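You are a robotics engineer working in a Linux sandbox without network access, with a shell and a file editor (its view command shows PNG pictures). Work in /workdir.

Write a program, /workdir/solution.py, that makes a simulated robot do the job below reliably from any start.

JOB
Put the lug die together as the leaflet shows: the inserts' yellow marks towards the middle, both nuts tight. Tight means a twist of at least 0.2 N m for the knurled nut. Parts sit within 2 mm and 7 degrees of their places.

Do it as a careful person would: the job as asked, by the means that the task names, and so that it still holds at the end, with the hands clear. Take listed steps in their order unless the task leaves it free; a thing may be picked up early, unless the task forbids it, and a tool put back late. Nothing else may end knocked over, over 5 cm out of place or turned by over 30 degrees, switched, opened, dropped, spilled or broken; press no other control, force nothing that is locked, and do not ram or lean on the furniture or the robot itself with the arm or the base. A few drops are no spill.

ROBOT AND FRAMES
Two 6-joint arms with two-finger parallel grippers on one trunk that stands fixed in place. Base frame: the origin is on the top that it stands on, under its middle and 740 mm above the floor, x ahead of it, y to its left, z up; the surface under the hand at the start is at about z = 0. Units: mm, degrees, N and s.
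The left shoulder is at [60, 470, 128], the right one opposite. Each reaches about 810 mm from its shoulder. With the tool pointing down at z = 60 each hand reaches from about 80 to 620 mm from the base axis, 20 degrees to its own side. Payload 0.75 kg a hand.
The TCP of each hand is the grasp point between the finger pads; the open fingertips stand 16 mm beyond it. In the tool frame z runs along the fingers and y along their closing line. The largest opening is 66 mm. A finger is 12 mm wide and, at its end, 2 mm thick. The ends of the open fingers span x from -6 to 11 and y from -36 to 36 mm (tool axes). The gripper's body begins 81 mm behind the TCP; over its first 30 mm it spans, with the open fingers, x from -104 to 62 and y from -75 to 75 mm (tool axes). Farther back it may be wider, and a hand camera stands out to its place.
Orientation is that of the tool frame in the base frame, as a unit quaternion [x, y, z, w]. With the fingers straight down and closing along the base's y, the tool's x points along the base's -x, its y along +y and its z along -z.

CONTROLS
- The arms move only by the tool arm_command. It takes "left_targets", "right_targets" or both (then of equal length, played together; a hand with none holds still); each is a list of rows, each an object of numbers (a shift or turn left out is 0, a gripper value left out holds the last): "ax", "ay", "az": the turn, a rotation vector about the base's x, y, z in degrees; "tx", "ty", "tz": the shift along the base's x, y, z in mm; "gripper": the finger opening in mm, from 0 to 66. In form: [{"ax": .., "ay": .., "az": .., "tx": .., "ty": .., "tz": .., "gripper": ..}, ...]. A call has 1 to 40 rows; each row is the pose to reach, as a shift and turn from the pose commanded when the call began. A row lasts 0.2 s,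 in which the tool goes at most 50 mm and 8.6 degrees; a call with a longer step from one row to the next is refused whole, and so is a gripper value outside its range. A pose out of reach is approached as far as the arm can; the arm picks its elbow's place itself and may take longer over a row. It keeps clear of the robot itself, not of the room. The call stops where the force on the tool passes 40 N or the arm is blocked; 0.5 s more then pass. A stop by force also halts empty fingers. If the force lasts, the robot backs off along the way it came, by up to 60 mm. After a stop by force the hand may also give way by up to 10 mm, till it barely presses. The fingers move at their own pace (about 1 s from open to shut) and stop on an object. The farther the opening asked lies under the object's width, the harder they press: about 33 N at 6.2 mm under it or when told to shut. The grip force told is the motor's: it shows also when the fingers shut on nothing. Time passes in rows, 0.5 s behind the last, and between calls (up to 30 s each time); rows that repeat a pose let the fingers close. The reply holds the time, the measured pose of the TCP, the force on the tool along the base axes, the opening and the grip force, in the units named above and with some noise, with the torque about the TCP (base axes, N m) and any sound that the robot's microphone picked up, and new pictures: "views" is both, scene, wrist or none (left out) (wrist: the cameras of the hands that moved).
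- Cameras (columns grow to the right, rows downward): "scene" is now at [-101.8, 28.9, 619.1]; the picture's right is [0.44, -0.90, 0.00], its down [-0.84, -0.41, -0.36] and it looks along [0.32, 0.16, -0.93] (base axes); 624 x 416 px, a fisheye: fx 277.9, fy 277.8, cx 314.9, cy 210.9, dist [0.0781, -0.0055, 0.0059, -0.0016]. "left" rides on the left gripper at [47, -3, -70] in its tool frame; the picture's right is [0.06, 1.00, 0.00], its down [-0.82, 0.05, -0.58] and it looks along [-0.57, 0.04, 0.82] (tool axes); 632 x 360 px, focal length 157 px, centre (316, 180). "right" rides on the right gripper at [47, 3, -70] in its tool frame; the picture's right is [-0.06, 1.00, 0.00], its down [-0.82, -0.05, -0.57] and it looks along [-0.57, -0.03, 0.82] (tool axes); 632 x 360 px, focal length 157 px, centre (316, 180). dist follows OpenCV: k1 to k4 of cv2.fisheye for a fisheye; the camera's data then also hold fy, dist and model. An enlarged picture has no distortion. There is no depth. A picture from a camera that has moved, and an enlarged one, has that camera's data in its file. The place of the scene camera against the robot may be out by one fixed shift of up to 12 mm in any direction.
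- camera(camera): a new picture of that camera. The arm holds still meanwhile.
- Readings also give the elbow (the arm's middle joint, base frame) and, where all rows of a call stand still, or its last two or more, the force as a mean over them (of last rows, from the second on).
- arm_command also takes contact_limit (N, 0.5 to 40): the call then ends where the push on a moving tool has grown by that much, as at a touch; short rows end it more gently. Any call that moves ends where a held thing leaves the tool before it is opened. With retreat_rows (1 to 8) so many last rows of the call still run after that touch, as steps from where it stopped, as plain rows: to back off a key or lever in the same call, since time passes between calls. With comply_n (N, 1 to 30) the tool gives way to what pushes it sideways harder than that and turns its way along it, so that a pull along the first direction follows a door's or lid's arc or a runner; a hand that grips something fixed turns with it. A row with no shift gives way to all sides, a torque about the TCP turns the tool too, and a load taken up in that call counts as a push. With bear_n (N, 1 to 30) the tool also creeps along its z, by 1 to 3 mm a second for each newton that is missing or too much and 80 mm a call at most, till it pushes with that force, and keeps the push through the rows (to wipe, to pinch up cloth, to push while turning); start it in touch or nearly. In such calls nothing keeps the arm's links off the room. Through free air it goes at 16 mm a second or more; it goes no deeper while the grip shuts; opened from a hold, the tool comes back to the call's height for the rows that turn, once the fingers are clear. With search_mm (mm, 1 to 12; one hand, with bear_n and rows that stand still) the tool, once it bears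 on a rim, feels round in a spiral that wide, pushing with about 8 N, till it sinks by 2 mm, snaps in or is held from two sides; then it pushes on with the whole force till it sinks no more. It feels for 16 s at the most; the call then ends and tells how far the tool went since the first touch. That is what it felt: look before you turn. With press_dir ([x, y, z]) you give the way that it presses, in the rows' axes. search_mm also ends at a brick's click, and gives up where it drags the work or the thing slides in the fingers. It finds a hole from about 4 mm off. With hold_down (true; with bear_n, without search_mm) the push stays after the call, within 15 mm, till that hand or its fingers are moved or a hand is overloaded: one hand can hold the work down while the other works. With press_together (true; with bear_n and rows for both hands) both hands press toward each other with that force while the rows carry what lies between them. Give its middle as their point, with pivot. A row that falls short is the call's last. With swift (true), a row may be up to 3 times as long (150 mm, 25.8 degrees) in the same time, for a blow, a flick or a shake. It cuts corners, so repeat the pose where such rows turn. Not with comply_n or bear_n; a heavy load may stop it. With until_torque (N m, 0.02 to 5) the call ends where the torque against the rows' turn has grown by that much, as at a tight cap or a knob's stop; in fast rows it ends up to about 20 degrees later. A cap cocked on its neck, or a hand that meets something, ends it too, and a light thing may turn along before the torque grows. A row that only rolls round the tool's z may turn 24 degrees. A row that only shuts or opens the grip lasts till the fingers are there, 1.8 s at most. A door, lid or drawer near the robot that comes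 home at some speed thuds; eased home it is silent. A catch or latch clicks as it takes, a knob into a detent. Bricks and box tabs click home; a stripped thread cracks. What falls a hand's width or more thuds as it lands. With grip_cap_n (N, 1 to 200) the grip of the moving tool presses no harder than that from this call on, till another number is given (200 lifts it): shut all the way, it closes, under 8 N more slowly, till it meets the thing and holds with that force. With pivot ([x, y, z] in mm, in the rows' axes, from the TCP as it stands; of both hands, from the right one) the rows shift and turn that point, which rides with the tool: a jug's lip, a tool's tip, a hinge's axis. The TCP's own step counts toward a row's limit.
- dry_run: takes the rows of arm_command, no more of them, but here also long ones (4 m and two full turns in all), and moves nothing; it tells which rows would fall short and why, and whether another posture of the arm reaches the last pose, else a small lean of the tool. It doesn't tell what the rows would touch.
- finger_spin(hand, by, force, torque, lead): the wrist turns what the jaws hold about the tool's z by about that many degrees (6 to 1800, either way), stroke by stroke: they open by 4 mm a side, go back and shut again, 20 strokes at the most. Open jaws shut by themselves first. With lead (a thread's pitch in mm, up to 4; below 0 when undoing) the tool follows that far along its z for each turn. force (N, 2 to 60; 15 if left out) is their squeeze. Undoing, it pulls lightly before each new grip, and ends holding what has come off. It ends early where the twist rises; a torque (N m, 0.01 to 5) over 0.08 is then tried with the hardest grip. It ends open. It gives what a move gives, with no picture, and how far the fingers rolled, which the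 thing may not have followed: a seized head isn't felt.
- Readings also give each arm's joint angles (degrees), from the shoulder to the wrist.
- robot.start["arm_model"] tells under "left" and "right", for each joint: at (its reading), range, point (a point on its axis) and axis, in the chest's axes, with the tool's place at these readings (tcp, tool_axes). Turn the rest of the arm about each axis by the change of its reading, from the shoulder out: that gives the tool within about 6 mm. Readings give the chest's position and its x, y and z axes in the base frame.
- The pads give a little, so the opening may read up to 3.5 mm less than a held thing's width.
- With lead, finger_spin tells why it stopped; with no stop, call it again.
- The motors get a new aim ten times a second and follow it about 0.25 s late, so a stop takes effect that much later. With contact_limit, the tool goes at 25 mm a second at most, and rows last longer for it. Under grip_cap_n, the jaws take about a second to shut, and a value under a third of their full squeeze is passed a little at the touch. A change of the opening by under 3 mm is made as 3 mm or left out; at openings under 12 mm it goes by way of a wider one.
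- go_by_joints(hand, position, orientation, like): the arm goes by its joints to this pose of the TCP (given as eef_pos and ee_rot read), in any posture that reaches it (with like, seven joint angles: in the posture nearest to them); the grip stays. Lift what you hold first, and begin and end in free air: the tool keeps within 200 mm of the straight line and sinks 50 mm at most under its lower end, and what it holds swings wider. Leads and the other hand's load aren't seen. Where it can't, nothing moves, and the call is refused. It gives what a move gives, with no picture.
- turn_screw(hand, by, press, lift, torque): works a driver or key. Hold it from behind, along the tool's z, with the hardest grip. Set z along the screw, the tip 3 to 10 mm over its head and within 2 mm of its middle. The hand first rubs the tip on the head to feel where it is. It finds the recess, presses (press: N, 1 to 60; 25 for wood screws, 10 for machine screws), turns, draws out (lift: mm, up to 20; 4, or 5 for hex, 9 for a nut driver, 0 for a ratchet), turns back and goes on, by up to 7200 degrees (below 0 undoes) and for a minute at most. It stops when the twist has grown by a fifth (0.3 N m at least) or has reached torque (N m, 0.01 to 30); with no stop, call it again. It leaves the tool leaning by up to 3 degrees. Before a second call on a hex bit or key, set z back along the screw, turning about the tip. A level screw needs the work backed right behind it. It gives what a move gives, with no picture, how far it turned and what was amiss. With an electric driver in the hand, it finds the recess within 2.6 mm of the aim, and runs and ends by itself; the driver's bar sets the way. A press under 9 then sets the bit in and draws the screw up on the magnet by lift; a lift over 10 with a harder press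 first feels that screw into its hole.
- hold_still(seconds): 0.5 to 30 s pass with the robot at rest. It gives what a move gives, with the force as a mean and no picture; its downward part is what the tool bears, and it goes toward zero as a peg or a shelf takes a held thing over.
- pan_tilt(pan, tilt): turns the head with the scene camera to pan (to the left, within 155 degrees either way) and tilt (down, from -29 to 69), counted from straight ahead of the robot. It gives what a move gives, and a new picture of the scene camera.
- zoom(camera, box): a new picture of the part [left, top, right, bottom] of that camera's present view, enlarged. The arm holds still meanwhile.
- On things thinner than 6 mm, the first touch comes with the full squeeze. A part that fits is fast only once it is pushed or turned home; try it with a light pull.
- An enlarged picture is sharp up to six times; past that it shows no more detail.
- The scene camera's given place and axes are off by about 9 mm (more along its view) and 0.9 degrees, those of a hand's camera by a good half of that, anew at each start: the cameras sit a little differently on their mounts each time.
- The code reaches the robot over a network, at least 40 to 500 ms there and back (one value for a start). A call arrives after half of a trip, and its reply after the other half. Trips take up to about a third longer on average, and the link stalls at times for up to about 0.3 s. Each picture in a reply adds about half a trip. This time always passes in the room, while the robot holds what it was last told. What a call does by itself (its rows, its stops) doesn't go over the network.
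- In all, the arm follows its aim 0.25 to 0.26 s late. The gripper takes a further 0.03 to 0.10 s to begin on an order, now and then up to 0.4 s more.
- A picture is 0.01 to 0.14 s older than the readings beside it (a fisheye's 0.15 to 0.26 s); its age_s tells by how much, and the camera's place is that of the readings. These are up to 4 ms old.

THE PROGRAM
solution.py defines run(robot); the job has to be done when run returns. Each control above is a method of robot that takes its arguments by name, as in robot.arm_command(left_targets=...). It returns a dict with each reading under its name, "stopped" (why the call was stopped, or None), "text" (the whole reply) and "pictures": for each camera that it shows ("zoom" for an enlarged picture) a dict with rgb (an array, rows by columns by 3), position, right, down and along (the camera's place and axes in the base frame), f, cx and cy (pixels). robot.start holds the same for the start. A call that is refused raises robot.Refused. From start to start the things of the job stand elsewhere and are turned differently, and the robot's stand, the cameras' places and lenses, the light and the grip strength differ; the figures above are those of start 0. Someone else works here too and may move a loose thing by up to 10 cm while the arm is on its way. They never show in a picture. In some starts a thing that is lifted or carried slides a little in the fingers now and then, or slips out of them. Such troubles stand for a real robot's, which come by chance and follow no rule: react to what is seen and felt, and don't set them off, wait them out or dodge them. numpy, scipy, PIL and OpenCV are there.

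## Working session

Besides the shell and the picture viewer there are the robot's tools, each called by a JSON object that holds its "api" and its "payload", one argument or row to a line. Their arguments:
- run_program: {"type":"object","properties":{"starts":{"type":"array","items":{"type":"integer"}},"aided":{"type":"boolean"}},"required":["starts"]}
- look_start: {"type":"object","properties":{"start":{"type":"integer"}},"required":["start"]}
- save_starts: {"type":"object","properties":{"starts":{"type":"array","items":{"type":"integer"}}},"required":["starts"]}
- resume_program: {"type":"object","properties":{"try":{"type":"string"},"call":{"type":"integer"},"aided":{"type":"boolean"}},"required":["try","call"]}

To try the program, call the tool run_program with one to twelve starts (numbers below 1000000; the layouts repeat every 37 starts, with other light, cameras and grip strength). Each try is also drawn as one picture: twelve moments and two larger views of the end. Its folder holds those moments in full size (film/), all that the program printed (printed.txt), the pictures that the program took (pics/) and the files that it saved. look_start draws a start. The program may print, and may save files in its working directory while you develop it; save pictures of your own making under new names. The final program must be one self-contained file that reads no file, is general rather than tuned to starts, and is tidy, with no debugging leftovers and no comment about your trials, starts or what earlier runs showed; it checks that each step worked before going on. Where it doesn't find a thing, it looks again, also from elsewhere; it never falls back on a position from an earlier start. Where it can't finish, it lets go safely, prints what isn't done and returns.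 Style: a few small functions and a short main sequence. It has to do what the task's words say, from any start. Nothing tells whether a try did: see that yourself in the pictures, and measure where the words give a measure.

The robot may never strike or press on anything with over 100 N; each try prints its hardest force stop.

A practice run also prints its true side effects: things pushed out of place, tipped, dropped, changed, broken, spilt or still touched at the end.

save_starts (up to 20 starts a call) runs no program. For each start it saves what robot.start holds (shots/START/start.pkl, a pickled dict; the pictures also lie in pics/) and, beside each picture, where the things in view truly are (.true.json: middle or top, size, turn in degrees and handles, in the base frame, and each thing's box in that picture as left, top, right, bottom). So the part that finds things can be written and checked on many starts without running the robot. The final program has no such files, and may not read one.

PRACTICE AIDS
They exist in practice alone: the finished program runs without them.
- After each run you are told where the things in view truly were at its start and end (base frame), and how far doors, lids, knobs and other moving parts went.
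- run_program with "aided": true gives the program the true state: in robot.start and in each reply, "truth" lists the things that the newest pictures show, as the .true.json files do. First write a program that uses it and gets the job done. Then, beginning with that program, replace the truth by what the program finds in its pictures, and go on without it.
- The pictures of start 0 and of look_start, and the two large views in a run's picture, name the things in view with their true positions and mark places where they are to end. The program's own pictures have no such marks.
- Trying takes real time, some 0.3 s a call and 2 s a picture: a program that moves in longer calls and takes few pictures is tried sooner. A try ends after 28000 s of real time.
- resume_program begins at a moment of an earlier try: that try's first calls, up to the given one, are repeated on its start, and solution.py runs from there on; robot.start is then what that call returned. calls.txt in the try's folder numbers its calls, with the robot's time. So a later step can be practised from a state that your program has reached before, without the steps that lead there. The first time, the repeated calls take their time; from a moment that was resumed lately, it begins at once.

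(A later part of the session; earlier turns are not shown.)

```bash
cd /workdir; cat src/e_job.py
```

```text
# ---------------------------------------------------------------- the job

STUD_TIP, STUD_SHOULDER = 86, 65
THREAD_START, NUT_SEATED = 75, 67   # heights of a nut's underside
PITCH, TIGHT = 1.25, .22            # mm a turn; N m beyond the wrist's friction


@dataclass
class Seat:
    name: str
    place: np.ndarray     # in the base's frame
    ledges: tuple         # heights of the part's underside at which it can catch on the die, highest first
    rubs: tuple = ()      # how widely it may be rubbed about where it catches
    guide: 'Seat' = None  # the seat of the part that has the hole for it
    drop: float = 0       # from how far over its place it is let go; nought: when it rests
    aside: float = 0      # how far short of its place, along its x, it comes down to be slid in
    part: Thing = None

    @property
    def gates(self):
        return np.array(self.ledges) - self.place[2, 3]


def leaflet_steps():
    wide, studs = (4, 6, 8) * 3, (STUD_TIP, STUD_SHOULDER)
    ejector = Seat('ejector plate', at(z=BASE_TOP), (51,), wide)
    runner = Seat('runner block', at(z=51 + POCKET), (65,), drop=2)
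    inserts = [Seat('insert', at(yaw=yaw) @ at(-26.5, 0, 51 + POCKET), (71,), (2, 3, 3), aside=5) for yaw in HALF_TURN]
    return [*[Seat('rail', at(63 * s, 0, BASE_TOP), studs, wide) for s in BOTH], ejector,
            *[Seat('ejector pin', at(x, y, 20), (27,), guide=ejector, drop=2) for x, y in PIN_PLACES],
            *[Seat('spring', at(40.5 * s, 0, 27), (51,), drop=16) for s in BOTH],
            Seat('holder plate', at(z=51), studs, wide), runner, *inserts,
            Seat('sprue cone', at(z=64), (74,), guide=runner, drop=2),
            *[Seat('core pin', insert.place @ at(0, 4.4, 4), (71,), guide=insert, drop=2) for insert in inserts],
            *[Seat('washer', at(63 * s, 0, 65), (STUD_TIP,), drop=11) for s in BOTH],
            *[Seat('nut', at(63 * s, 0, THREAD_START), (STUD_TIP,), wide) for s in BOTH]]


LOOSE = (10, 10, 1.2, .3, .3, 5)
AWKWARD = 20   # the cost beyond which a pose is no good for fine work


class Cell:
    """The robot and what it knows of the table."""

    def __init__(self, robot):
        self.robot, self.arms = robot, [Arm(robot, side) for side in ('left', 'right')]
        self.things, self.head_error, self.out = [], None, list(self.arms)
        self.standing = [shape.points() for shape in ROBOT]

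    @property
    def fixtures(self):
        return np.vstack(self.standing)

    @property
    def laden(self):
        return [arm for arm in self.arms if arm.load]

    def named(self, name):
        stock = [guest for thing in self.things if thing.name in STOCK for guest in thing.guests]
        return [thing for thing in self.things + stock if thing.name == name]

    @property
    def base(self):
        for thing in self.named('die base'):
            return thing
        raise Trouble('the die base is not in sight')

    def obstacles(self, near, but=None):
        points = [apply(part.pose, part.kind.shape.points()) for thing in self.things
                  for part in [thing, *thing.guests] if part is not but]
        points = np.vstack([self.fixtures, *points])
        return points[norm(points[:, :2] - near[:2, 3], axis=1) < 260]

    def park(self, keep=None):
        for arm in self.out:
            if arm is not keep:
                arm.travel(at(330, 450 * arm.sign, 260) @ DOWN, self.fixtures)
        self.out = [keep] if keep else []

    def look_round(self):
        """The leaflet and the things on the mat; the head turns for another look while any are missing."""
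        die = next((thing for thing in self.named('die base') if thing.guests), None)
        taken = [part.name for part in ([die, *die.guests] if die else []) + [arm.load[0] for arm in self.laden]]
        wanted, maps = {name: kind.count - taken.count(name) for name, kind in KINDS.items() if kind.face}, []
        for pan in (0, 12, -12):
            with suppress(Trouble):
                view = photograph_table(self.robot, pan)
                if self.head_error is None:
                    self.head_error = head_camera_error(view, read_table(view, wanted)[1])
                view.pose = self.head_error @ view.pose
                maps.append(read_table(view, wanted, die))
                if len(maps[-1][1]) == sum(wanted.values()) + bool(die):
                    break
        if not maps:
            raise Trouble('the leaflet or the die is not in sight')
        return max(maps, key=lambda found: len(found[1]))

    def survey(self):
        self.park()
        leaflet, things = self.look_round()
        for k, thing in enumerate(things):
            for known in self.named(thing.name) if thing.name in STOCK else ():
                known.place, things[k] = thing.place, known
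        self.things = things
        self.standing = [shape.points() for shape in ROBOT + [
            LEAFLET.moved(leaflet), WALL.moved(at(leaflet[0, 3] + BEHIND_LEAFLET)), WALL.moved(at(300, LEFT_WALL, 0, 90))]]

    def vantages(self, arm, point, distance):
        """Poses of the empty hand from which its camera sees the point."""
        points = self.obstacles(at(*point))
        poses = [at(*point, yaw) @ frame(turn=lean) @ DOWN @ frame((5, 0, -distance))
                 for yaw in range(0, 360, 30) for lean in ((0, 0, 0), (28, 0, 0), (-28, 0, 0), (0, 28, 0), (0, -28, 0))]
        return [pose for pose in poses if min(arm.slack(pose), arm.slack(raised(pose, 30))) > 10
                and arm.body(66).distance(apply(inv(pose), points)) > 22]

    def calibrate(self, arm):
        """Fits the arm's errors to views of one large part from well spread postures."""
        self.park(arm)
        for thing in self.things:
            points, poses = self.obstacles(thing.pose), self.vantages(arm, thing.pose[:3, 3] + (0, 0, 30), 125)
            if len(poses) > 15:
                break
        insights = [arm.insight(arm.joints(pose)) for pose in poses]
        known, sightings, misses = np.diag(1 / ERROR_DOUBT ** 2), [], 0
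        while len(sightings) < 8 and misses < 4 and poses:
            first = not sightings
            k = np.argmax([arm.body(66).distance(apply(inv(pose), points)) - 100 * pose[2, 2] for pose in poses] if first
                          else [np.linalg.slogdet(known + insight)[1] for insight in insights])
            arm.travel(raised(poses.pop(k), 30 * first), self.fixtures, gripper=66)
            insight, reach = insights.pop(k), (45, 35, 25)[min(2, len(sightings))]
            view = arm.look(apply(thing.pose, thing.shape.points()), reach * .5)
            pose, met = view.find(thing.shape, thing.pose, (15, 15, 15, 4, 4, 6), reach, .8)
            misses = 0 if met > .7 else misses + 1
            if not misses:
                known += insight
                sightings.append((arm.q, inv(view.pose) @ pose))
                arm.learn(sightings, thing.pose)
        if len(sightings) < 8 or arm.misfit(arm.error, sightings, thing.pose).std() > 2.5:
            arm.error = np.zeros(15)
            raise Trouble(f'the {arm.side} arm cannot be calibrated')

    # ------------------------------------------------------------ choosing how to take hold

    def best_turn(self, arm, part, pose, grasp, points, mass):
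        """The cost and pose of the best of the part's equal turns for handling it there."""
        body, options = PALM + fingers(part.kind.opening(grasp)), [(np.inf, pose)]
        for turn in part.kind.turns:
            tool = pose @ at(yaw=turn) @ grasp
            slack = min(arm.slack(tool), arm.slack(raised(tool, part.kind.hover)))
            if slack > 0:
                above = points[points[:, 2] > apply(tool, (PAD, 0, TIP))[2] - 1]
                room, q = body.distance(apply(inv(tool), above)), arm.joints(tool)
                if room > .3:
                    stretch, strain = max(0, norm(arm.stretch(raised(tool, 40))) - 520), max(0, arm.strain(q, mass) - EASY)
                    cost = (14 / min(room, 12) + 20 / min(slack + 2, 30) + stretch ** 2 / 250 + 25 * strain ** 2
                            + abs(q[5]) / 300)
                    options.append((cost, pose @ at(yaw=turn)))
        return min(options, key=lambda option: option[0])

    def plan(self, part, pose, crosswise=False):
        """The best (cost, arm, grasp, part's turned pose) for moving the part to pose."""
        here, there = self.obstacles(part.pose, part), self.obstacles(pose, part)
        best = (np.inf, None, None, None)
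        for (lean, grasp), arm in product(part.kind.grasps(crosswise), self.arms):
            if abs(lean) / 5 + 3 < best[0]:
                cost, source = self.best_turn(arm, part, part.pose, grasp, here, part.kind.mass / 2)
                more = self.best_turn(arm, part, pose, grasp, there, part.kind.mass)[0] if cost < best[0] else np.inf
                if more < AWKWARD and cost + more + abs(lean) / 5 < best[0]:
                    best = cost + more + abs(lean) / 5, arm, grasp, source
        return best

    def free_spots(self, part, onward=None):
        """Poses for the part on the mat between the arms, from which it can be brought to onward."""
        taken = np.zeros((1200, 1200), 'u1')
        for points in [apply(thing.pose, thing.shape.points()) for thing in self.things if thing is not part] + self.standing:
            hull = cv2.convexHull((points[:, :2] + 600).astype('i4'))
            cv2.polylines(cv2.fillConvexPoly(taken, hull, 1), [hull], True, 1, 24)
        outline = part.kind.shape.points()
        places = sorted(product(range(70, 400, 15), range(-240, 241, 15)), key=lambda xy: np.hypot(xy[0] - 60, abs(xy[1]) + 470))
        for (x, y), yaw in product(places, (0,) if part.kind.turns is ROUND else (0, 90, 30, 120, 60, 150)):
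            spot = at(x, y, 0, yaw)
            columns, rows, _ = (apply(spot, outline) + 600).astype(int).T
            if not taken[rows, columns].any() and (onward is None or self.plan(Thing(part.name, spot), onward)[1]):
                yield spot

    # ------------------------------------------------------------ looking

    def locate(self, arm, thing, near=None):
        """Looks at a thing on the mat (near: only round this point); gives its pose and the view."""
        points = apply(thing.pose, thing.shape.points())
        if near is not None:
            shown = apply(thing.pose, arm.sight(arm.q).visible(thing.shape, thing.pose)[0])
            order = np.argsort(norm(shown - near, axis=1))
            points = shown[order[:max(250, len(order) // 2)]] if len(shown) else points
        fits = []
        for reach, yaws, enough in ((5, (0,), .55), (20, range(-9, 10, 3), .42)):
            view = arm.look(points, reach + 2)
            fits.append((*view.fit(thing.shape, thing.pose, LOOSE, reach, yaws), view))
            pose, met, view = max(fits, key=lambda fit: fit[1])
            if met > enough:
                thing.place = level(pose)
                return pose, view
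        raise Trouble(f'the {thing.name} is not where it was')

    def locate_guest(self, view, host_pose, part, sigma):
        """Refines where a part sits in its host, in a view of the host."""
        others = sum((g.kind.shape.moved(g.place) for g in part.host.guests if g is not part), part.host.kind.shape)
        blockers, view.blockers = view.blockers, view.blockers + [(others, host_pose)]
        pose, met = view.fit(part.kind.shape, host_pose @ part.place, sigma, 2.5)
        view.blockers = blockers
        return inv(host_pose) @ pose, met

    def check_hold(self, arm):
        """Looks at how the part lies in the fingers, allowing for it to have slid or swung."""
        part, held = arm.load
        if not arm.grips(part, held):
            raise Trouble(f'the {part.name} has slipped out')
        tool, pads = arm.tool(), at(PAD, 0, TIP - 4)
        view = arm.look(apply(tool @ held, part.kind.shape.points()), 6)
        view.blockers = [(fingers(part.kind.width + 1.5, .4), tool)]
        fits = []
        for slide, swing in product((0, 2, 4, 6, 9, -2, -4), (0, 4, -4, 9, -9)):
            guess = tool @ pads @ frame(turn=(0, swing, 0)) @ inv(pads) @ held @ at(z=-slide)
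            sigma = (1, .7, 1, .3, 2, .4) if slide or swing else (1, .7, .4, .3, 1, .4)
            pose, met = view.fit(part.kind.shape, guess, sigma)
            aside = norm(untwist(inv(guess) @ pose)[:2])
            fits.append((met - .08 * bool(slide or swing) - .008 * (abs(slide) + abs(swing)) - .03 * aside ** 2, pose))
        arm.load = part, inv(tool) @ max(fits, key=lambda fit: fit[0])[1]

    # ------------------------------------------------------------ handling

    def pick(self, arm, part, grasp, source):
        """Takes the part up, unless a close look shows that this grasp is out of reach."""
        self.park(arm)
        kind, turn = part.kind, inv(part.pose) @ source
        arm.travel(raised(source @ grasp, kind.hover), self.fixtures, gripper=kind.opening(grasp))
        pose, view = self.locate(arm, part.host or part, part.pose[:3, 3] if part.host else None)
        if part.host:
            pose = pose @ self.locate_guest(view, pose, part, (.4, .4, .2, .4, .4, 1))[0]
        goal = pose @ turn @ grasp
        if arm.slack(goal) < -3:
            return
        arm.move(raised(goal, kind.hover - 6))
        if arm.sink(goal) > 4:
            raise Trouble(f'the fingers do not get round the {part.name}')
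        arm.grip(0)
        if not arm.grips(part, grasp):
            raise Trouble(f'the {part.name} was not gripped')
        x, _, z = apply(inv(arm.tool()), pose[:3, 3])
        lean = untwist(inv(arm.tool()) @ goal)[4]
        held = frame(turn=(0, lean, 0)) @ inv(grasp)
        held[:3, 3] = x, 0, z
        (part.host.guests if part.host else self.things).remove(part)
        arm.load = part, held
        if arm.strain(arm.q, arm.mass) > STRAINED:
            return arm.heave()
        arm.lift(kind.hover)

    def viewpoint(self, arm, goal, seat):
        """A tool pose over the die from which enough of it shows past the held part."""
        base, points = self.base, self.obstacles(goal)
        poses = [raised(goal, seat.gates[0] + 14)]
        high = raised(poses[0], STUD_TIP - seat.ledges[0])
        poses += [frame(goal[:3, :2] @ shift * (1, 1, 0)) @ high
                  for shift in ((-35, 0), (0, 60), (0, -60), (-70, 0), (0, 90), (0, -90))]
        poses = poses[:1] + [pose for pose in poses[1:]
                             if arm.slack(pose) > 0 and arm.strain(arm.joints(pose), arm.mass) < STRAINED
                             and arm.body().distance(apply(inv(pose), points)) > 6]
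        counts = [len(arm.sight(arm.joints(pose)).visible(base.shape, base.pose)[0]) for pose in poses]
        return next(pose for pose, count in zip(poses, counts) if count >= min(250, .8 * max(counts)))

    def aim_at(self, arm, seat, turn):
        """Looks at the held part and the die; gives the tool's pose with the part in its seat."""
        arm.travel(self.viewpoint(arm, self.base.pose @ seat.place @ turn @ inv(arm.load[1]), seat), self.fixtures)
        self.check_hold(arm)
        pose, view = self.locate(arm, self.base, apply(self.base.pose, seat.place[:3, 3]))
        place = seat.place
        if seat.guide:
            guide = seat.guide.part
            guide.place = level(self.locate_guest(view, pose, guide, (.4, .4, .05, .05, .05, .5))[0], guide.place[2, 3])
            place = guide.place @ inv(seat.guide.place) @ place
        return pose @ place @ turn @ inv(arm.load[1])

    def put_in(self, arm, seat, turn):
        part = seat.part = arm.load[0]
        for offset in (0, 0), (0, 0), (1, 0), (-1, 0), (0, .8), (0, -.8), (1.8, 0), (-1.8, 0):
            goal = self.aim_at(arm, seat, turn) @ at(*offset)
            part.host, part.place = self.base, seat.place
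            if work_in(arm, goal, seat):
                self.base.guests.append(part)
                return let_go(arm)
            arm.move(raised(goal, seat.gates[0] + 14))
        raise Trouble(f'the {seat.name} does not go in')

    def shows_seated(self, arm, seat):
        pose, view = self.locate(arm, self.base, apply(self.base.pose, seat.place[:3, 3]))
        place, met = self.locate_guest(view, pose, seat.part, (1, 1, 1, 1, 1, 2))
        off = between(seat.place, place)
        return met > .47 and norm(off[:3]) < 2.6 and norm(off[3:5]) < 6

    def is_seated(self, seat):
        """Looks whether the part is in its seat: from where the hand is, and in doubt from elsewhere."""
        if self.out and self.shows_seated(self.out[0], seat):
            return True
        point = apply(self.base.pose, seat.place[:3, 3])
        arm, poses = max(((arm, self.vantages(arm, point, 85)) for arm in self.arms), key=lambda pair: len(pair[1]))
        self.park(arm)
        for pose in poses[::len(poses) // 4 + 1]:
            arm.travel(pose, self.fixtures, gripper=66)
            if self.shows_seated(arm, seat):
                return True
        return False

    def put_down(self, arm, onward=None):
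        """Sets the held part on the mat, where it can be picked up again."""
        part, held = arm.load
        for spot in self.free_spots(part, onward):
            cost, pose = self.best_turn(arm, part, spot, inv(held), self.obstacles(spot), arm.mass)
            if cost < AWKWARD:
                goal = pose @ inv(held)
                arm.travel(raised(goal, part.kind.hover), self.fixtures)
                arm.sink(goal, -9, (2,))
                part.host, part.place = None, level(arm.tool() @ held)
                self.things.append(part)
                return let_go(arm)
        raise Trouble(f'there is no place to set the {part.name} down')

    def fetch(self, name, pose):
        """Picks up the part that is easiest to bring to pose, if need be by way of the mat."""
        parts = sorted(self.named(name), key=lambda part: norm(part.pose[:3, 3] - pose[:3, 3]))
        if not parts:
            raise Trouble(f'no {name} is in sight')
        (_, arm, *how), part = min(((self.plan(part, pose), part) for part in parts[:2]), key=lambda pair: pair[0][0])
        for spot in () if arm else self.free_spots(part, pose):
            _, arm, *how = self.plan(part, spot, crosswise=True)
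            if arm:
                break
        if not arm:
            raise Trouble(f'the {name} is out of reach')
        self.pick(arm, part, *how)

    def bring(self, seat):
        pose = self.base.pose @ raised(seat.place, seat.drop)
        for _ in range(4):
            if not self.laden:
                self.fetch(seat.name, pose)
            for arm in self.laden:
                self.park(arm)
                part, held = arm.load
                cost, target = self.best_turn(arm, part, pose, inv(held), self.obstacles(pose), arm.mass)
                if cost < AWKWARD + 10 and part.kind.span(held) == part.kind.width:
                    return self.put_in(arm, seat, inv(pose) @ target)
                self.put_down(arm, pose)
        raise Trouble(f'the {seat.name} cannot be brought to the die')

    def fill(self, seat):
        if seat.part not in self.base.guests:
            self.bring(seat)
        if not self.is_seated(seat):
            self.base.guests.remove(seat.part)
            raise Trouble(f'the {seat.name} has not stayed in its place')

    # ------------------------------------------------------------ tightening

    def free_arc(self, arm, nut, grip):
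        """The longest run of the last joint's angles at which the open hand round the nut touches nothing."""
        if norm(arm.stretch(raised(grip, 50))) > 600 or arm.elbow_room(arm.joints(raised(grip, 50))) < 0:
            return []
        q, points, hand = arm.joints(grip), self.obstacles(grip, nut), arm.body(nut.kind.opening())
        arcs = groupby(range(-160 * arm.sign, 161 * arm.sign, 10 * arm.sign),
                       lambda angle: hand.distance(apply(inv(arm.tool(np.r_[q[:5], angle])), points)) > 4)
        return max((list(arc)[::-1] for free, arc in arcs if free), key=len, default=[])

    def tighten(self, seat):
        """Takes the arm that has most room to the nut, runs it down, and looks that it is down."""
        nut, over = seat.part, at(*seat.place[:2, 3], NUT_SEATED + 13.5) @ DOWN @ at(z=-TIP)
        arcs = {arm: self.free_arc(arm, nut, self.base.pose @ over) for arm in self.arms}
        arm = max(arcs, key=lambda arm: min(len(arcs[arm]), 25) * 20 - norm(arm.stretch(nut.pose @ DOWN)))
        if len(arcs[arm]) < 5:
            raise Trouble('there is no room to turn the nut')
        first, *_, last = arcs[arm]
        self.park(arm)
        arm.travel(raised(rolled(arm, self.base.pose @ over, first), 46), self.fixtures, gripper=nut.kind.opening())
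        grip = rolled(arm, self.locate(arm, self.base, nut.pose[:3, 3])[0] @ over, first)
        arm.move(raised(grip, 36))
        run_down(arm, nut, grip, first, last)
        arm.lift(46)
        nut.place = seat.place = level(seat.place, NUT_SEATED)
        if not self.is_seated(seat):
            raise Trouble('the nut is not down on its washer')

    # ------------------------------------------------------------ troubles

    def recover(self):
        """Lifts the hands clear, notes what has slipped out of them, and maps the table anew."""
        for arm in self.out:
            if arm.load:
                arm.grip(0)
                part, held = arm.load
                if not arm.grips(part, held):
                    arm.load = None
                    if part.host:
                        part.host.guests.append(part)  # it may have dropped into the holes that it was over
            if not arm.load:
                arm.grip(min(66, arm.gap + 10))
            arm.lift(40)
        self.survey()

    def attempt(self, step, *details):
        for tries_left in (4, 3, 2, 1, 0):
            try:
                if tries_left < 4:
                    self.recover()
                return step(*details)
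            except Exception:
                if not tries_left:
                    raise

    def leave(self):
        """Sets down what is still held and takes the hands clear."""
        for arm in self.laden:
            self.put_down(arm)
        self.park()


def work_in(arm, goal, seat):
    """Lowers the load into its seat, rubbing it about where it is held up; tells whether it has got home."""
    way = (goal @ arm.load[1])[:2, 0]
    start = at(*way * -seat.aside) @ goal
    arm.move(raised(start, max(seat.gates[0] + 12, arm.miss(goal)[2])))
    if seat.aside:
        arm.sink(start, seat.gates[0] - 3, seat.gates)
        arm.slide(goal, way, seat.gates[0] - 2)
    home = min(seat.gates[0] - 3.5, seat.drop + 4.5) if seat.drop else 3.5
    for radius in (*seat.rubs, 0):
        height = arm.sink(goal, seat.drop or -6, seat.gates)
        if height < home or not radius:
            return height < home
        arm.rub(radius)


def let_go(arm):
    """Opens the fingers and lifts them clear."""
    (part, held), arm.load = arm.load, None
    arm.grip(part.kind.opening(held))
    arm.lift(part.kind.hover)


def rolled(arm, pose, angle):
    """The pose turned about its z so that the last joint stands at this angle."""
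    return arm.tool(np.r_[arm.joints(pose)[:5], angle])


def centre(arm, goal, within):
    for _ in range(3):
        if norm(arm.miss(goal)) > within:
            arm.move(goal)


def take_nut(arm, nut, grip):
    centre(arm, grip, 1.2)
    arm.grip(0)
    if not arm.grips(nut):
        raise Trouble('the nut was not gripped')


def wring(arm, nut, grip):
    """Twists the nut on in short steps, from three grips spread over a tooth of its knurl; gives the top torque."""
    torques = []
    for _ in range(3):
        take_nut(arm, nut, rolled(arm, grip, arm.q[5]) @ at(-2))
        for _ in range(3):
            arm.roll(arm.q[5] - 4.5 * arm.sign)
            torques.append(arm.torque)
        arm.grip(nut.kind.opening())
    return max(torques)


def run_down(arm, nut, seated_grip, first, last):
    """Strokes from the wrist angle first to last, until the nut bears and then takes the full twist."""
    friction, grip = [.05], raised(seated_grip, nut.place[2, 3] - NUT_SEATED)
    arm.sink(grip)
    for _ in range(3500 // abs(last - first) + 6):
        take_nut(arm, nut, grip)
        arm.nudge((0, 0, -4))
        bears = arm.roll(last, 9, until_torque=.12)
        friction += [] if bears else [arm.torque]
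        nut.place = level(nut.place, max(NUT_SEATED, nut.place[2, 3] - PITCH * abs(arm.q[5] - first) / 360))
        grip = raised(seated_grip, nut.place[2, 3] - NUT_SEATED)
        arm.nudge((0, 0, 4))
        arm.grip(nut.kind.opening())
        centre(arm, rolled(arm, grip, arm.q[5]), 3.5)
        arm.roll(first)
        if bears:
            if wring(arm, nut, grip) > TIGHT + np.median(friction):
                return
            arm.roll(first)
    raise Trouble('the nut does not get tight')


def run(robot):
    cell, seats = Cell(robot), leaflet_steps()
    steps = [('find the parts', cell.survey),
             *[(f'calibrate the {arm.side} arm', cell.calibrate, arm) for arm in cell.arms],
             *[(f'put in the {seat.name}', cell.fill, seat) for seat in seats],
             *[('tighten the nut', cell.tighten, seat) for seat in seats[-2:]]]
    try:
        while steps:
            cell.attempt(*steps[0][1:])
            steps.pop(0)
    except Exception as trouble:
        print(f'Stopped: {trouble}. Not done:', '; '.join(step[0] for step in steps))
    try:
        cell.attempt(cell.leave)
    except Exception as trouble:
        print(f'The hands are not clear: {trouble}')
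```

```bash
cd /workdir; cat src/d_arm.py; cat src/z_dev.py
```

```text
# ---------------------------------------------------------------- an arm

JOINTS = [0, 1, 3, 4, 5, 6]
PLAY = np.array([.09, .85, .33, .06, .14, .08])   # how far a joint's aim must lead before the joint slides
SAG = np.array([0, -1.5, -.38, 0, 0, 0])          # aim less reading, at rest
ERROR_DOUBT = np.array([3] * 6 + [4] * 3 + [.6] * 3 + [8, 8, .5])
ROW = ('tx', 'ty', 'tz', 'ax', 'ay', 'az')
CRUISE = 115                                      # height that clears everything on the mat
EASY, STRAINED = 13.5, 14.1                       # N m on the shoulder; beyond them it can't lift


class Arm:
    """Kinematics with fitted errors (joint offsets, camera mount, foot), and moves that allow for friction."""

    def __init__(self, robot, side):
        self.robot, self.side, self.sign = robot, side, 1 if side == 'left' else -1
        model, chest = robot.start['arm_model'][side], np.array(robot.start['chest position'])
        self.zero, self.limits, self.axes = (np.array(model[key])[JOINTS] for key in ('at', 'range', 'axis'))
        self.axes /= norm(self.axes, axis=1, keepdims=True)
        self.pivots = np.array(model['point'])[JOINTS] + chest
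        self.home = frame(model['tcp'] + chest, Rotation.from_matrix(np.array(model['tool_axes']).T).as_rotvec(degrees=True))
        self.error, self.load, self.q = np.zeros(15), None, self.zero
        self.keep_out = apply(level(frame(self.pivots[0])), KEEP_OUT.points())
        self.read(robot.start)
        self.mount = inv(self.links(self.q)[-1]) @ camera_pose(robot.start['pictures'][side])

    def links(self, q):
        """The motion of each link from the model's posture, and last the tool's pose as it is read."""
        out = [np.eye(4)]
        for axis, pivot, angle in zip(self.axes, self.pivots, q - self.zero):
            turn = frame(turn=axis * angle)
            turn[:3, 3] = pivot - turn[:3, :3] @ pivot
            out.append(out[-1] @ turn)
        return out[1:] + [out[-1] @ self.home]

    def solve(self, pose, q):
        for _ in range(25):
            *links, tool = self.links(q)
            axes = np.array([link[:3, :3] @ axis for link, axis in zip(links, self.axes)])
            levers = tool[:3, 3] - [apply(link, pivot) for link, pivot in zip(links, self.pivots)]
            step = np.linalg.solve(np.r_[np.radians(np.cross(axes, levers)).T, axes.T], between(tool, pose))
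            q = q + step * min(1, 25 / (np.abs(step).max() + 1e-9))
            if np.abs(step).max() < .02:
                return q
        raise Trouble('a pose is out of reach')

    def tool(self, q=None, error=None):
        """The true pose of the tool at these joint readings."""
        q, error = self.q if q is None else q, self.error if error is None else error
        return frame(error[12:]) @ self.links(q + error[:6])[-1]

    def eye(self, q, error=None):
        error = self.error if error is None else error
        return self.tool(q, error) @ self.mount @ twist(error[6:12])

    def stretch(self, pose):
        """From the shoulder to the wrist."""
        return apply(pose, (0, 0, -200)) - self.error[12:] - self.pivots[1]

    def joints(self, pose, near=None):
        """The readings at which the tool truly has this pose."""
        if near is None:
            x, y, _ = self.stretch(pose)
            bearing, yaw = np.degrees(np.arctan2([y, -pose[0, 1]], [x, pose[1, 1]]))
            near = np.array([-self.sign * bearing, 15, 80, 0, 85, self.sign * ((yaw - bearing + 180) % 360 - 180)])
        return self.solve(frame(-self.error[12:]) @ pose, near + self.error[:6]) - self.error[:6]

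    def elbow_room(self, q):
        """How much farther the back of the upper arm may lean towards the left wall."""
        bearing, lean = np.radians(q[:2] * (-self.sign, 1))
        return LEFT_WALL - 36 - self.pivots[1, 1] - 300 * np.sin(lean) * np.sin(bearing)

    def strain(self, q, mass):
        """The torque that the arm's weight and a load put on the shoulder."""
        *links, tool = self.links(q + self.error[:6])
        elbow, wrist, hand = (np.array([apply(links[1], self.pivots[2]), *apply(tool, [(0, 0, -200), (PAD, 0, 11)])])
                              - self.pivots[1])[:, :2]
        return .00981 * (.95 * elbow + 1.3 * wrist + (.45 + mass) * hand) @ wrist / norm(wrist)

    def slack(self, pose):
        """By how much the pose is within reach, the joints' ranges and the arm's own limits; negative if it is not."""
        spare = 601 - norm(self.stretch(pose))
        if spare < 0:
            return spare
        try:
            q = self.joints(pose)
        except Trouble:
            return -1
        return min(spare, (q - self.limits[:, 0]).min() - 7, (self.limits[:, 1] - q).min() - 7, q[4] - 15,
                   self.elbow_room(q), OPEN_HAND.distance(apply(inv(self.links(q)[-1]), self.keep_out)))

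    def body(self, gap=None):
        """The hand with what it holds, in the tool frame."""
        hand = PALM + fingers(self.gap if gap is None else gap)
        return hand + self.load[0].kind.shape.moved(self.load[1]) if self.load else hand

    @property
    def mass(self):
        return self.load[0].kind.mass if self.load else 0

    def read(self, reply):
        turn = Rotation.from_quat(reply[self.side + '_ee_rot']).as_rotvec(degrees=True)
        self.q = self.solve(frame(reply[self.side + '_eef_pos'], turn), np.array(reply[self.side + '_joint angles'])[JOINTS])
        self.gap, self.aim = reply[self.side + '_finger_gap'], self.q + SAG
        self.torque, self.upthrust = abs(reply[self.side + '_torque'][2]), reply[self.side + '_wrist_force'][2]

    def grips(self, part, grasp=DOWN):
        return abs(self.gap + .8 - part.kind.span(grasp)) < 2.7

    def send(self, aims, touching=False, **row):
        """Plays joint aims. A touching move keeps its shortfall as a push; a free one counts it as sag."""
        while aims:
            start = self.links(self.aim)[-1]
            steps = [between(start, self.links(aim)[-1]) for aim in aims[:40]]
            count = next((k for k, step in enumerate(steps) if norm(step[3:]) > 110), len(steps))
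            rows = [dict(zip(ROW, step.tolist()), **row) for step in steps[:count]]
            reply = self.robot.arm_command(**{self.side + '_targets': rows})
            self.read(reply)
            if reply['stopped']:
                self.aim = self.q
                raise Trouble(f"the {self.side} arm was stopped: {reply['stopped']}")
            if touching or aims[count:]:
                self.aim = aims[count - 1]
            aims = aims[count:]

    def follow(self, path, touching=False, **row):
        """Moves through joint postures, leading each joint by its play and relaxing it at the end."""
        aims, last = [self.aim], self.q
        for q in path:
            aim = q + SAG + PLAY * np.clip((q - last) / .05, -1, 1)
            change = between(self.links(aims[-1])[-1], self.links(aim)[-1])
            swing = max(norm(change[:3]) / 36, norm(change[3:]) / 7, np.abs(aim - aims[-1]).max() / 7.5,
                        np.abs(aim - aims[-1])[:3].max() / (2.2 if self.load else 3.5))
            aims += list(np.linspace(aims[-1], aim, int(swing) + 2)[1:])
            last = q
        self.send(aims[1:] + [aims[-1], last + SAG], touching, **row)

    def straight(self, start, end, q):
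        change = between(start, end)
        path = [q]
        for share in np.linspace(0, 1, int(norm(change[:3]) / 15) + 2)[1:]:
            path.append(self.joints(shifted(start, change * share), path[-1]))
        return path[1:]

    def move(self, goal, touching=False, **row):
        self.follow(self.straight(self.tool(), goal, self.q), touching, **row)

    def nudge(self, *steps):
        """Shifts and turns the aim a little, with no allowance for friction."""
        start = self.tool(self.aim)
        self.send([self.joints(shifted(start, np.r_[step, 0, 0, 0][:6]), self.aim) for step in (*steps, steps[-1])], True)

    def miss(self, goal):
        """Where the load, or the fingertips, are against the goal."""
        point = self.load[1][:3, 3] if self.load else (PAD, 0, TIP)
        return apply(self.tool(), point) - apply(goal, point)

    def pressing(self, usual=0):
        """How much harder the hand bears down than in a free descent, whose usual reading may be given."""
        return self.upthrust - np.clip(usual, *np.array([4, 7]) - 9.81 * self.mass)

    def sink(self, goal, floor=0, gates=(0,)):
        """Steers down to floor mm over the goal, slowly through the gates, or until held up; gives the height."""
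        asked, trail, touches = 0, [], 0
        while True:
            *off, height = self.miss(goal)
            trail.append((asked, height, self.upthrust))
            stall = asked - min(then for then, was, _ in trail if was - height < 1)
            pressing = self.pressing(np.median(trail, 0)[2]) if asked else 0
            touches = touches + 1 if pressing > 4.5 else 0
            if height < floor + .5 or touches > 1 or pressing > 10 or stall > 13:
                return height
            over = next((height - gate for gate in gates if height - gate > -2), 99)
            step = min(max(1, min(over / 2.2, height - floor)), 8 if height > gates[0] else 4)
            if touches or 0 < over < 4 and norm(off) > .65:
                step = .4
            turn = between(self.tool(), goal)[3:]
            aside = -.55 * beyond(np.array(off), .5 * (over == 99))
            self.nudge(np.r_[aside, -step, .5 * beyond(turn[:2], .8), .5 * beyond(turn[2:], .2)])
            asked += step

    def slide(self, goal, way, floor):
        """Leads the resting load along this way, pressing lightly, until it drops to floor or has passed the goal."""
        ease = max(0, self.pressing() - 4) / 2.2
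        for _ in range(9):
            *off, height = self.miss(goal)
            if height < floor or off @ way > 1.2:
                return
            self.nudge(np.r_[1.5 * way - .5 * (off - off @ way * way), ease])
            ease = 0

    def rub(self, radius):
        """Leads the load to and fro in a rosette, pressing lightly, so that it drops into its holes."""
        phase = np.linspace(0, np.pi, 37)[1:]
        swing, ease = radius * np.sin(8 * phase), max(0, self.pressing()) / 2.2
        self.nudge(*np.c_[swing * np.cos(phase), swing * np.sin(phase), ease + 0 * phase,
                          0 * phase, 0 * phase, np.sin(5 * phase)])

    def grip(self, gap):
        aim = self.aim
        self.send([aim] * 3, True, gripper=float(gap))

    def roll(self, end, pace=23, **limit):
        """Turns the last joint alone to this angle; tells whether the turn was stopped."""
        turn = self.links(self.aim)[5][:3, :3] @ self.axes[5] * (end - self.q[5])
        shares = np.linspace(0, 1, int(norm(turn) / pace) + 2)[1:]
        rows = [dict(zip(ROW[3:], (turn * share).tolist())) for share in [*shares, 1]]
        aim, reply = self.aim, self.robot.arm_command(**{self.side + '_targets': rows}, **limit)
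        self.read(reply)
        if not reply['stopped']:
            self.aim[:5] = aim[:5]
        return reply['stopped']

    def drawn_in(self, pose, reach, strain=np.inf):
        """The pose, shifted towards or away from the shoulder as far as reach, strain and the wall demand."""
        x, y, z = self.stretch(pose)
        outward = np.array([x, y, 0]) / np.hypot(x, y)
        pose = frame(outward * min(0, np.sqrt(reach ** 2 - z ** 2) - np.hypot(x, y))) @ pose
        while self.strain(self.joints(pose), self.mass) > strain:
            pose = frame(outward * -5) @ pose
        while self.elbow_room(self.joints(pose)) < 0:
            pose = frame(outward * 5) @ pose
        return pose

    def lift(self, height):
        self.move(self.drawn_in(raised(self.tool(), height), 600))

    def aloft(self, pose):
        lowest = apply(pose, self.load[1][:3, 3] if self.load else (0, 0, TIP))[2]
        return self.drawn_in(raised(pose, max(0, CRUISE - lowest)), 555 if self.load else 585, EASY)

    def heave(self):
        """Lifts a load that is too far out for the shoulder: by the elbow first, then tucked in under the wrist."""
        start, path, bend, tuck = self.tool(), [self.q], 0, 0
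        while path[-1][4] < 112:
            if bend < 30 and norm(self.stretch(self.tool(path[-1]))) < 592:
                bend += 3
            elif bend and self.strain(path[-1], self.mass) > STRAINED:
                tuck += 4
            else:
                break
            up = self.tool(self.q - (0, 0, bend, 0, 0, 0))
            wrist = apply(up, (0, 0, -200))
            path.append(self.joints(frame(wrist, between(up, start)[3:] * (1 + tuck / bend)) @ frame(-wrist) @ up, path[-1]))
        self.follow(path[1:] + [path[-1] - (0, 7, 0, 0, 0, 0), self.joints(self.aloft(start))])

    def travel(self, goal, fixtures, **row):
        """Up, across and down to the goal; across by way of an open place if the fixtures are in the way."""
        self.move(self.aloft(self.tool()))
        start, end = self.q, self.joints(self.aloft(goal))
        hub = self.joints(at(260, 220 * self.sign, 170) @ DOWN)[:5]

        def path(*stops):
            postures = np.vstack([np.linspace(a, b, 9)[1:] for a, b in zip([start, *stops], stops)])
            return [self.joints(self.aloft(self.tool(q)), q) for q in postures]

        def room(postures):
            return min(8, *(self.body(66).distance(apply(inv(self.tool(q)), fixtures)) for q in postures))

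        route = path(end)
        if room(route) < 8:
            route = max(route, path(np.r_[hub, start[5]], np.r_[hub, end[5]], end), key=room)
        self.follow(route, **row)
        self.move(goal)

    def sight(self, q):
        """What the camera would show at these readings, with the hand and its load in the way."""
        blockers = [(fingers(self.gap, .6), self.tool(q))]
        if self.load:
            blockers.append((self.load[0].kind.shape, self.tool(q) @ self.load[1]))
        return View(self.robot.start['pictures'][self.side], self.eye(q), blockers)

    def look(self, points, margin):
        """A picture enlarged to the points and a margin in mm round them."""
        sight = self.sight(self.q)
        pixels = sight.project(points)
        size = np.array(sight.rgb.shape[1::-1])
        pad = margin * sight.f / np.median(apply(inv(sight.pose), points)[:, 2])
        low, high = np.clip(pixels.min(0) - pad, 0, size), np.clip(pixels.max(0) + pad, 0, size)
        half = size / 2 * np.clip(((high - low) / size).max(), 1 / 6, 1)
        middle = np.clip((low + high) / 2, half, size - half)
        box = np.r_[middle - half, middle + half].round().astype(int).tolist()
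        picture = self.robot.zoom(camera=self.side, box=box)['pictures']['zoom']
        return View(picture, sight.pose, sight.blockers)

    def misfit(self, error, sightings, pose):
        """How far the error model is from explaining (readings, pose in the camera) of one thing."""
        offs = [untwist(inv(pose) @ self.eye(q, error) @ seen) / (.25, .25, .35, .15, .15, .1) for q, seen in sightings]
        return np.r_[np.ravel(offs), error / ERROR_DOUBT]

    def learn(self, sightings, pose):
        self.error = least_squares(self.misfit, self.error, args=(sightings, pose), loss='soft_l1', f_scale=2).x

    def insight(self, q):
        """What a sighting from this posture tells about the errors, as an information matrix."""
        sightings = [(q, frame((0, 0, 190)))]
        pose = self.eye(q) @ sightings[0][1]
        slope = np.array([self.misfit(self.error + d * .01, sightings, pose)[:6] * 100 for d in np.eye(15)])
        return slope @ slope.T




# ================================================================ development hooks
import os, pickle, sys, time, traceback, json
np.set_printoptions(precision=2, suppress=True, linewidth=200)
class Overtime(BaseException): pass
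T0 = time.time()
class Rec:
    def __init__(s, robot):
        s.r, s.start, s.Refused, s.n, s.log, s.last, s.real = robot, robot.start, robot.Refused, 0, [], {}, 0
    def __getattr__(s, name):
        f = getattr(s.r, name)
        def g(**k):
            if s.n > 2100 or time.time() - T0 > 5400: raise Overtime
            t = time.time(); o = f(**k); s.n += 1; s.real += time.time() - t; s.last.update(o)
            if 'sound' in o.get('text', '') or o.get('stopped') and 'search_mm' not in k:
                P('  !!', name, o.get('stopped'), [l for l in o['text'].split('\n') if 'sound' in l])
            if 'truth' in o and o.get('pictures'): s.truth = o['truth']
            if s.n % 50 == 0: pickle.dump(s.log, open('log.pkl', 'wb'))
            s.log.append((s.n, name, k, {a: b for a, b in o.items() if a not in ('pictures', 'text')}))
            return o
        return g
R = None; NF = [0]; TAG = ['']
def P(*a):
    with open('dev.txt', 'a') as f: print(f'[{R.n}]', *a, file=f)
def draw(view, items):
    im = view.rgb[..., ::-1].copy()
    for k, (shape, T) in enumerate(items):
        for p in view.visible(shape, T)[1]: cv2.circle(im, tuple(np.round(p * 8).astype(int).tolist()), 4, [(255, 0, 255), (0, 255, 0)][k], -1, cv2.LINE_AA, 3)
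    return im
_fit = View.fit; HOLD = []
def fit(s, shape, prior, sigma, reach=0, yaws=(0,)):
    pose, met = _fit(s, shape, prior, sigma, reach, yaws)
    if s.rgb.shape[0] < 400:
        who = sys._getframe(1).f_code.co_name
        if who == 'check_hold':
            HOLD.append((met, s, shape, prior, sigma, pose)); return pose, met
        NF[0] += 1; name = f'fits/{R.n:04d}_{NF[0]:03d}_{who}'
        os.makedirs('fits', exist_ok=True); cv2.imwrite(name + '.jpg', draw(s, [(shape, pose)]))
        if who != 'find': P(f'  fit {NF[0]} {who} met {met:.2f} n {len(s.visible(shape, pose)[0])} f {s.f:.0f}', untwist(inv(prior) @ pose))
        pickle.dump((R.n, s.f, s.centre, s.pose, [(b.__dict__, p) for b, p in s.blockers], shape.__dict__, prior, sigma, reach, yaws, pose, met), open(name + '.pkl', 'wb'))
        cv2.imwrite(f'fits/{R.n:04d}.png', s.rgb[..., ::-1])
    return pose, met
View.fit = fit
def wrap(owner, name, after=None, before=None):
    f = getattr(owner, name) if owner else globals()[name]
    def g(*a, **k):
        n = R.n
        if before: before(*a, **k)
        o = f(*a, **k)
        if after: after(o, R.n - n, *a, **k)
        return o
    setattr(owner, name, g) if owner else globals().__setitem__(name, g)
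def miss(arm, goal): return np.r_[arm.miss(goal), between(goal, arm.tool())[3:]]
GOAL = [None]; TRAIL = []
def sink_before(arm, goal, *a): GOAL[0] = goal; TRAIL.clear()
def sink_after(o, n, arm, goal, floor=0, gates=(0,)):
    gate = gates[0]
    near = [m for m in TRAIL if abs(m[2] - gate) < 2.2]
    P(f'  sink {o:.2f} in {n}', miss(arm, goal), 'F', R.last[arm.side + '_wrist_force'], 'gate', ' '.join('%.1f@%.1f' % (norm(m[:2]), m[2] - gate) for m in near) if arm.load else '')
wrap(Arm, 'sink', sink_after, sink_before)
wrap(Arm, 'nudge', lambda o, n, arm, *a: GOAL[0] is not None and TRAIL.append(arm.miss(GOAL[0])))
wrap(Arm, 'heave', lambda o, n, arm: P('  heave', arm.q), lambda arm: P('  heave from', arm.q, arm.strain(arm.q, arm.mass)))
wrap(Arm, 'rub', lambda o, n, arm, r: P(f'  rub {r}', miss(arm, GOAL[0]), 'F', R.last[arm.side + '_wrist_force']))
wrap(Cell, 'put_down', None, lambda *a: P('PUTDOWN'))
wrap(Arm, 'grip', lambda o, n, arm, gap: P('  grip', gap, '->', arm.gap))
wrap(Arm, 'learn', lambda o, n, arm, s, p: len(s) > 7 and P('  learn', arm.error, 'rms %.2f' % arm.misfit(arm.error, s, p)[:-15].std()))
wrap(Cell, 'pick', None, lambda c, arm, part, grasp, source: P('PICK', arm.side, part.name, untwist(source)[[0, 1, 5]], 'lean %.0f' % np.degrees(np.arcsin(grasp[0, 2])), 'q', arm.joints(source @ grasp).round(), 'st %.0f' % norm(arm.stretch(source @ grasp))))
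wrap(Cell, 'put_in', None, lambda c, arm, seat, turn: P('PUT', seat.name, seat.place[:3, 3], 'turn %.0f' % untwist(turn)[5]))
wrap(Cell, 'survey', lambda o, n, c: P('SURVEY', len(c.things), [(t.name[:3], *untwist(t.pose)[[0, 1, 5]].round().astype(int).tolist()) for t in c.things]))
def held_note(o, n, cell, arm):
    met, s, shape, prior, sigma, pose = HOLD[0]; got = arm.tool() @ arm.load[1]
    best = max(HOLD, key=lambda h: h[0]); chosen = min(HOLD, key=lambda h: norm(h[5] - got)); NF[0] += 1; name = f'fits/{R.n:04d}_{NF[0]:03d}_hold'
    P(f'  hold {NF[0]} met {met:.2f} best {best[0]:.2f}', 'SLID' if chosen is not HOLD[0] else '', untwist(inv(prior) @ got), 'gap', arm.gap)
    cv2.imwrite(name + '.jpg', draw(s, [(shape, got)])); cv2.imwrite(f'fits/{R.n:04d}.png', s.rgb[..., ::-1])
    pickle.dump((R.n, s.f, s.centre, s.pose, [(b.__dict__, p) for b, p in s.blockers], shape.__dict__, prior, sigma, 0, (0,), got, met), open(name + '.pkl', 'wb'))
    HOLD.clear()
wrap(Cell, 'check_hold', held_note)
wrap(Arm, 'roll', lambda o, n, arm, *a, **k: P('  roll %.0f T %.2f' % (arm.q[5], arm.torque), apply(arm.tool(), (0, 0, TIP))))
wrap(Arm, 'slide', lambda o, n, arm, goal, way, floor: P(f'  slide in {n}', miss(arm, goal), 'along %.1f' % (arm.miss(goal)[:2] @ way), 'F', R.last[arm.side + '_wrist_force']))
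wrap(None, 'wring', lambda o, n, arm, *a: P('  WRING %.2f in %d' % (o, n)))
wrap(Cell, 'shows_seated', lambda o, *a: o or P('NOT SEATED'), lambda *a: P('CHECK'))
wrap(Cell, 'recover', None, lambda *a: P('RECOVER'))
def noisy(name):
    f = getattr(Cell, name)
    def g(*a):
        try: return f(*a)
        except Exception as e: P('TROUBLE', name, type(e).__name__, str(e)[:200], '' if isinstance(e, Trouble) else traceback.format_exc()[-600:]); raise
    setattr(Cell, name, g)
for name in ('fill', 'tighten', 'calibrate', 'recover', 'survey'): noisy(name)
_pt = photograph_table
def photograph_table(robot, pan):
    view = _pt(robot, pan); cv2.imwrite(f'map{R.n:04d}.png', view.rgb[..., ::-1]); pickle.dump((view.f, view.centre, view.pose), open(f'map{R.n:04d}.pkl', 'wb')); return view
def save(cell, seats, k):
    start = {a: b for a, b in cell.robot.start.items()}
    robot = cell.robot; cell.robot = None
    for a in cell.arms: a.robot = None
    import io
    class Pk(pickle.Pickler):
        def persistent_id(s, o):
            if isinstance(o, Kind): return ('kind', next(n for n in KINDS if KINDS[n] is o))
            if isinstance(o, type) and o.__name__ in ('Cell', 'Arm', 'Thing', 'Seat', 'Shape'): return ('cls', o.__name__)
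    with open(f'state{k:02d}.pkl', 'wb') as f: Pk(f).dump((cell, seats, k, robot.start, R.n))
    cell.robot = robot
    for a in cell.arms: a.robot = robot
def restore(path):
    class Up(pickle.Unpickler):
        def persistent_load(s, p): return KINDS[p[1]] if p[0] == 'kind' else globals()[p[1]]
    cell, seats, k, R.start, R.n = Up(open(path, 'rb')).load()
    cell.robot = R
    for a in cell.arms: a.robot = R
    for a in cell.arms: a.keep_out = apply(level(frame(a.pivots[0])), KEEP_OUT.points())
    old, seats = seats, leaflet_steps()
    for seat, was in zip(seats, old): seat.part, seat.place = was.part, was.place
    return cell, seats, k
def run(robot):
    global R
    R = Rec(robot); t0 = time.time()
    try:
        if 'experiment' in globals(): experiment(R); pickle.dump(R.log, open('log.pkl', 'wb')); return
        if RESUME: cell, seats, first = restore(RESUME)
        else:
            cell, seats, first = Cell(R), leaflet_steps(), 0
            cell.attempt(cell.survey)
            for arm in cell.arms if LAST else (): cell.attempt(cell.calibrate, arm)
        steps = [(cell.fill, seat) for seat in seats] + [(cell.tighten, seat) for seat in seats[-2:]]
        for k in range(first, min(LAST, len(steps))):
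            save(cell, seats, k); P(f'===== STEP {k} {steps[k][1].name} real {time.time() - t0:.0f} robot {R.real:.0f} sim {R.last.get("time_s")}')
            cell.attempt(*steps[k])
        save(cell, seats, LAST); P('end of steps'); cell.park()
    except Overtime: P('OVERTIME'); print('overtime')
    except Exception:
        P(traceback.format_exc()[-700:]); print(traceback.format_exc()[-200:])
        with suppress(Exception): cell.attempt(cell.leave)
    pickle.dump(R.log, open('log.pkl', 'wb'))
```

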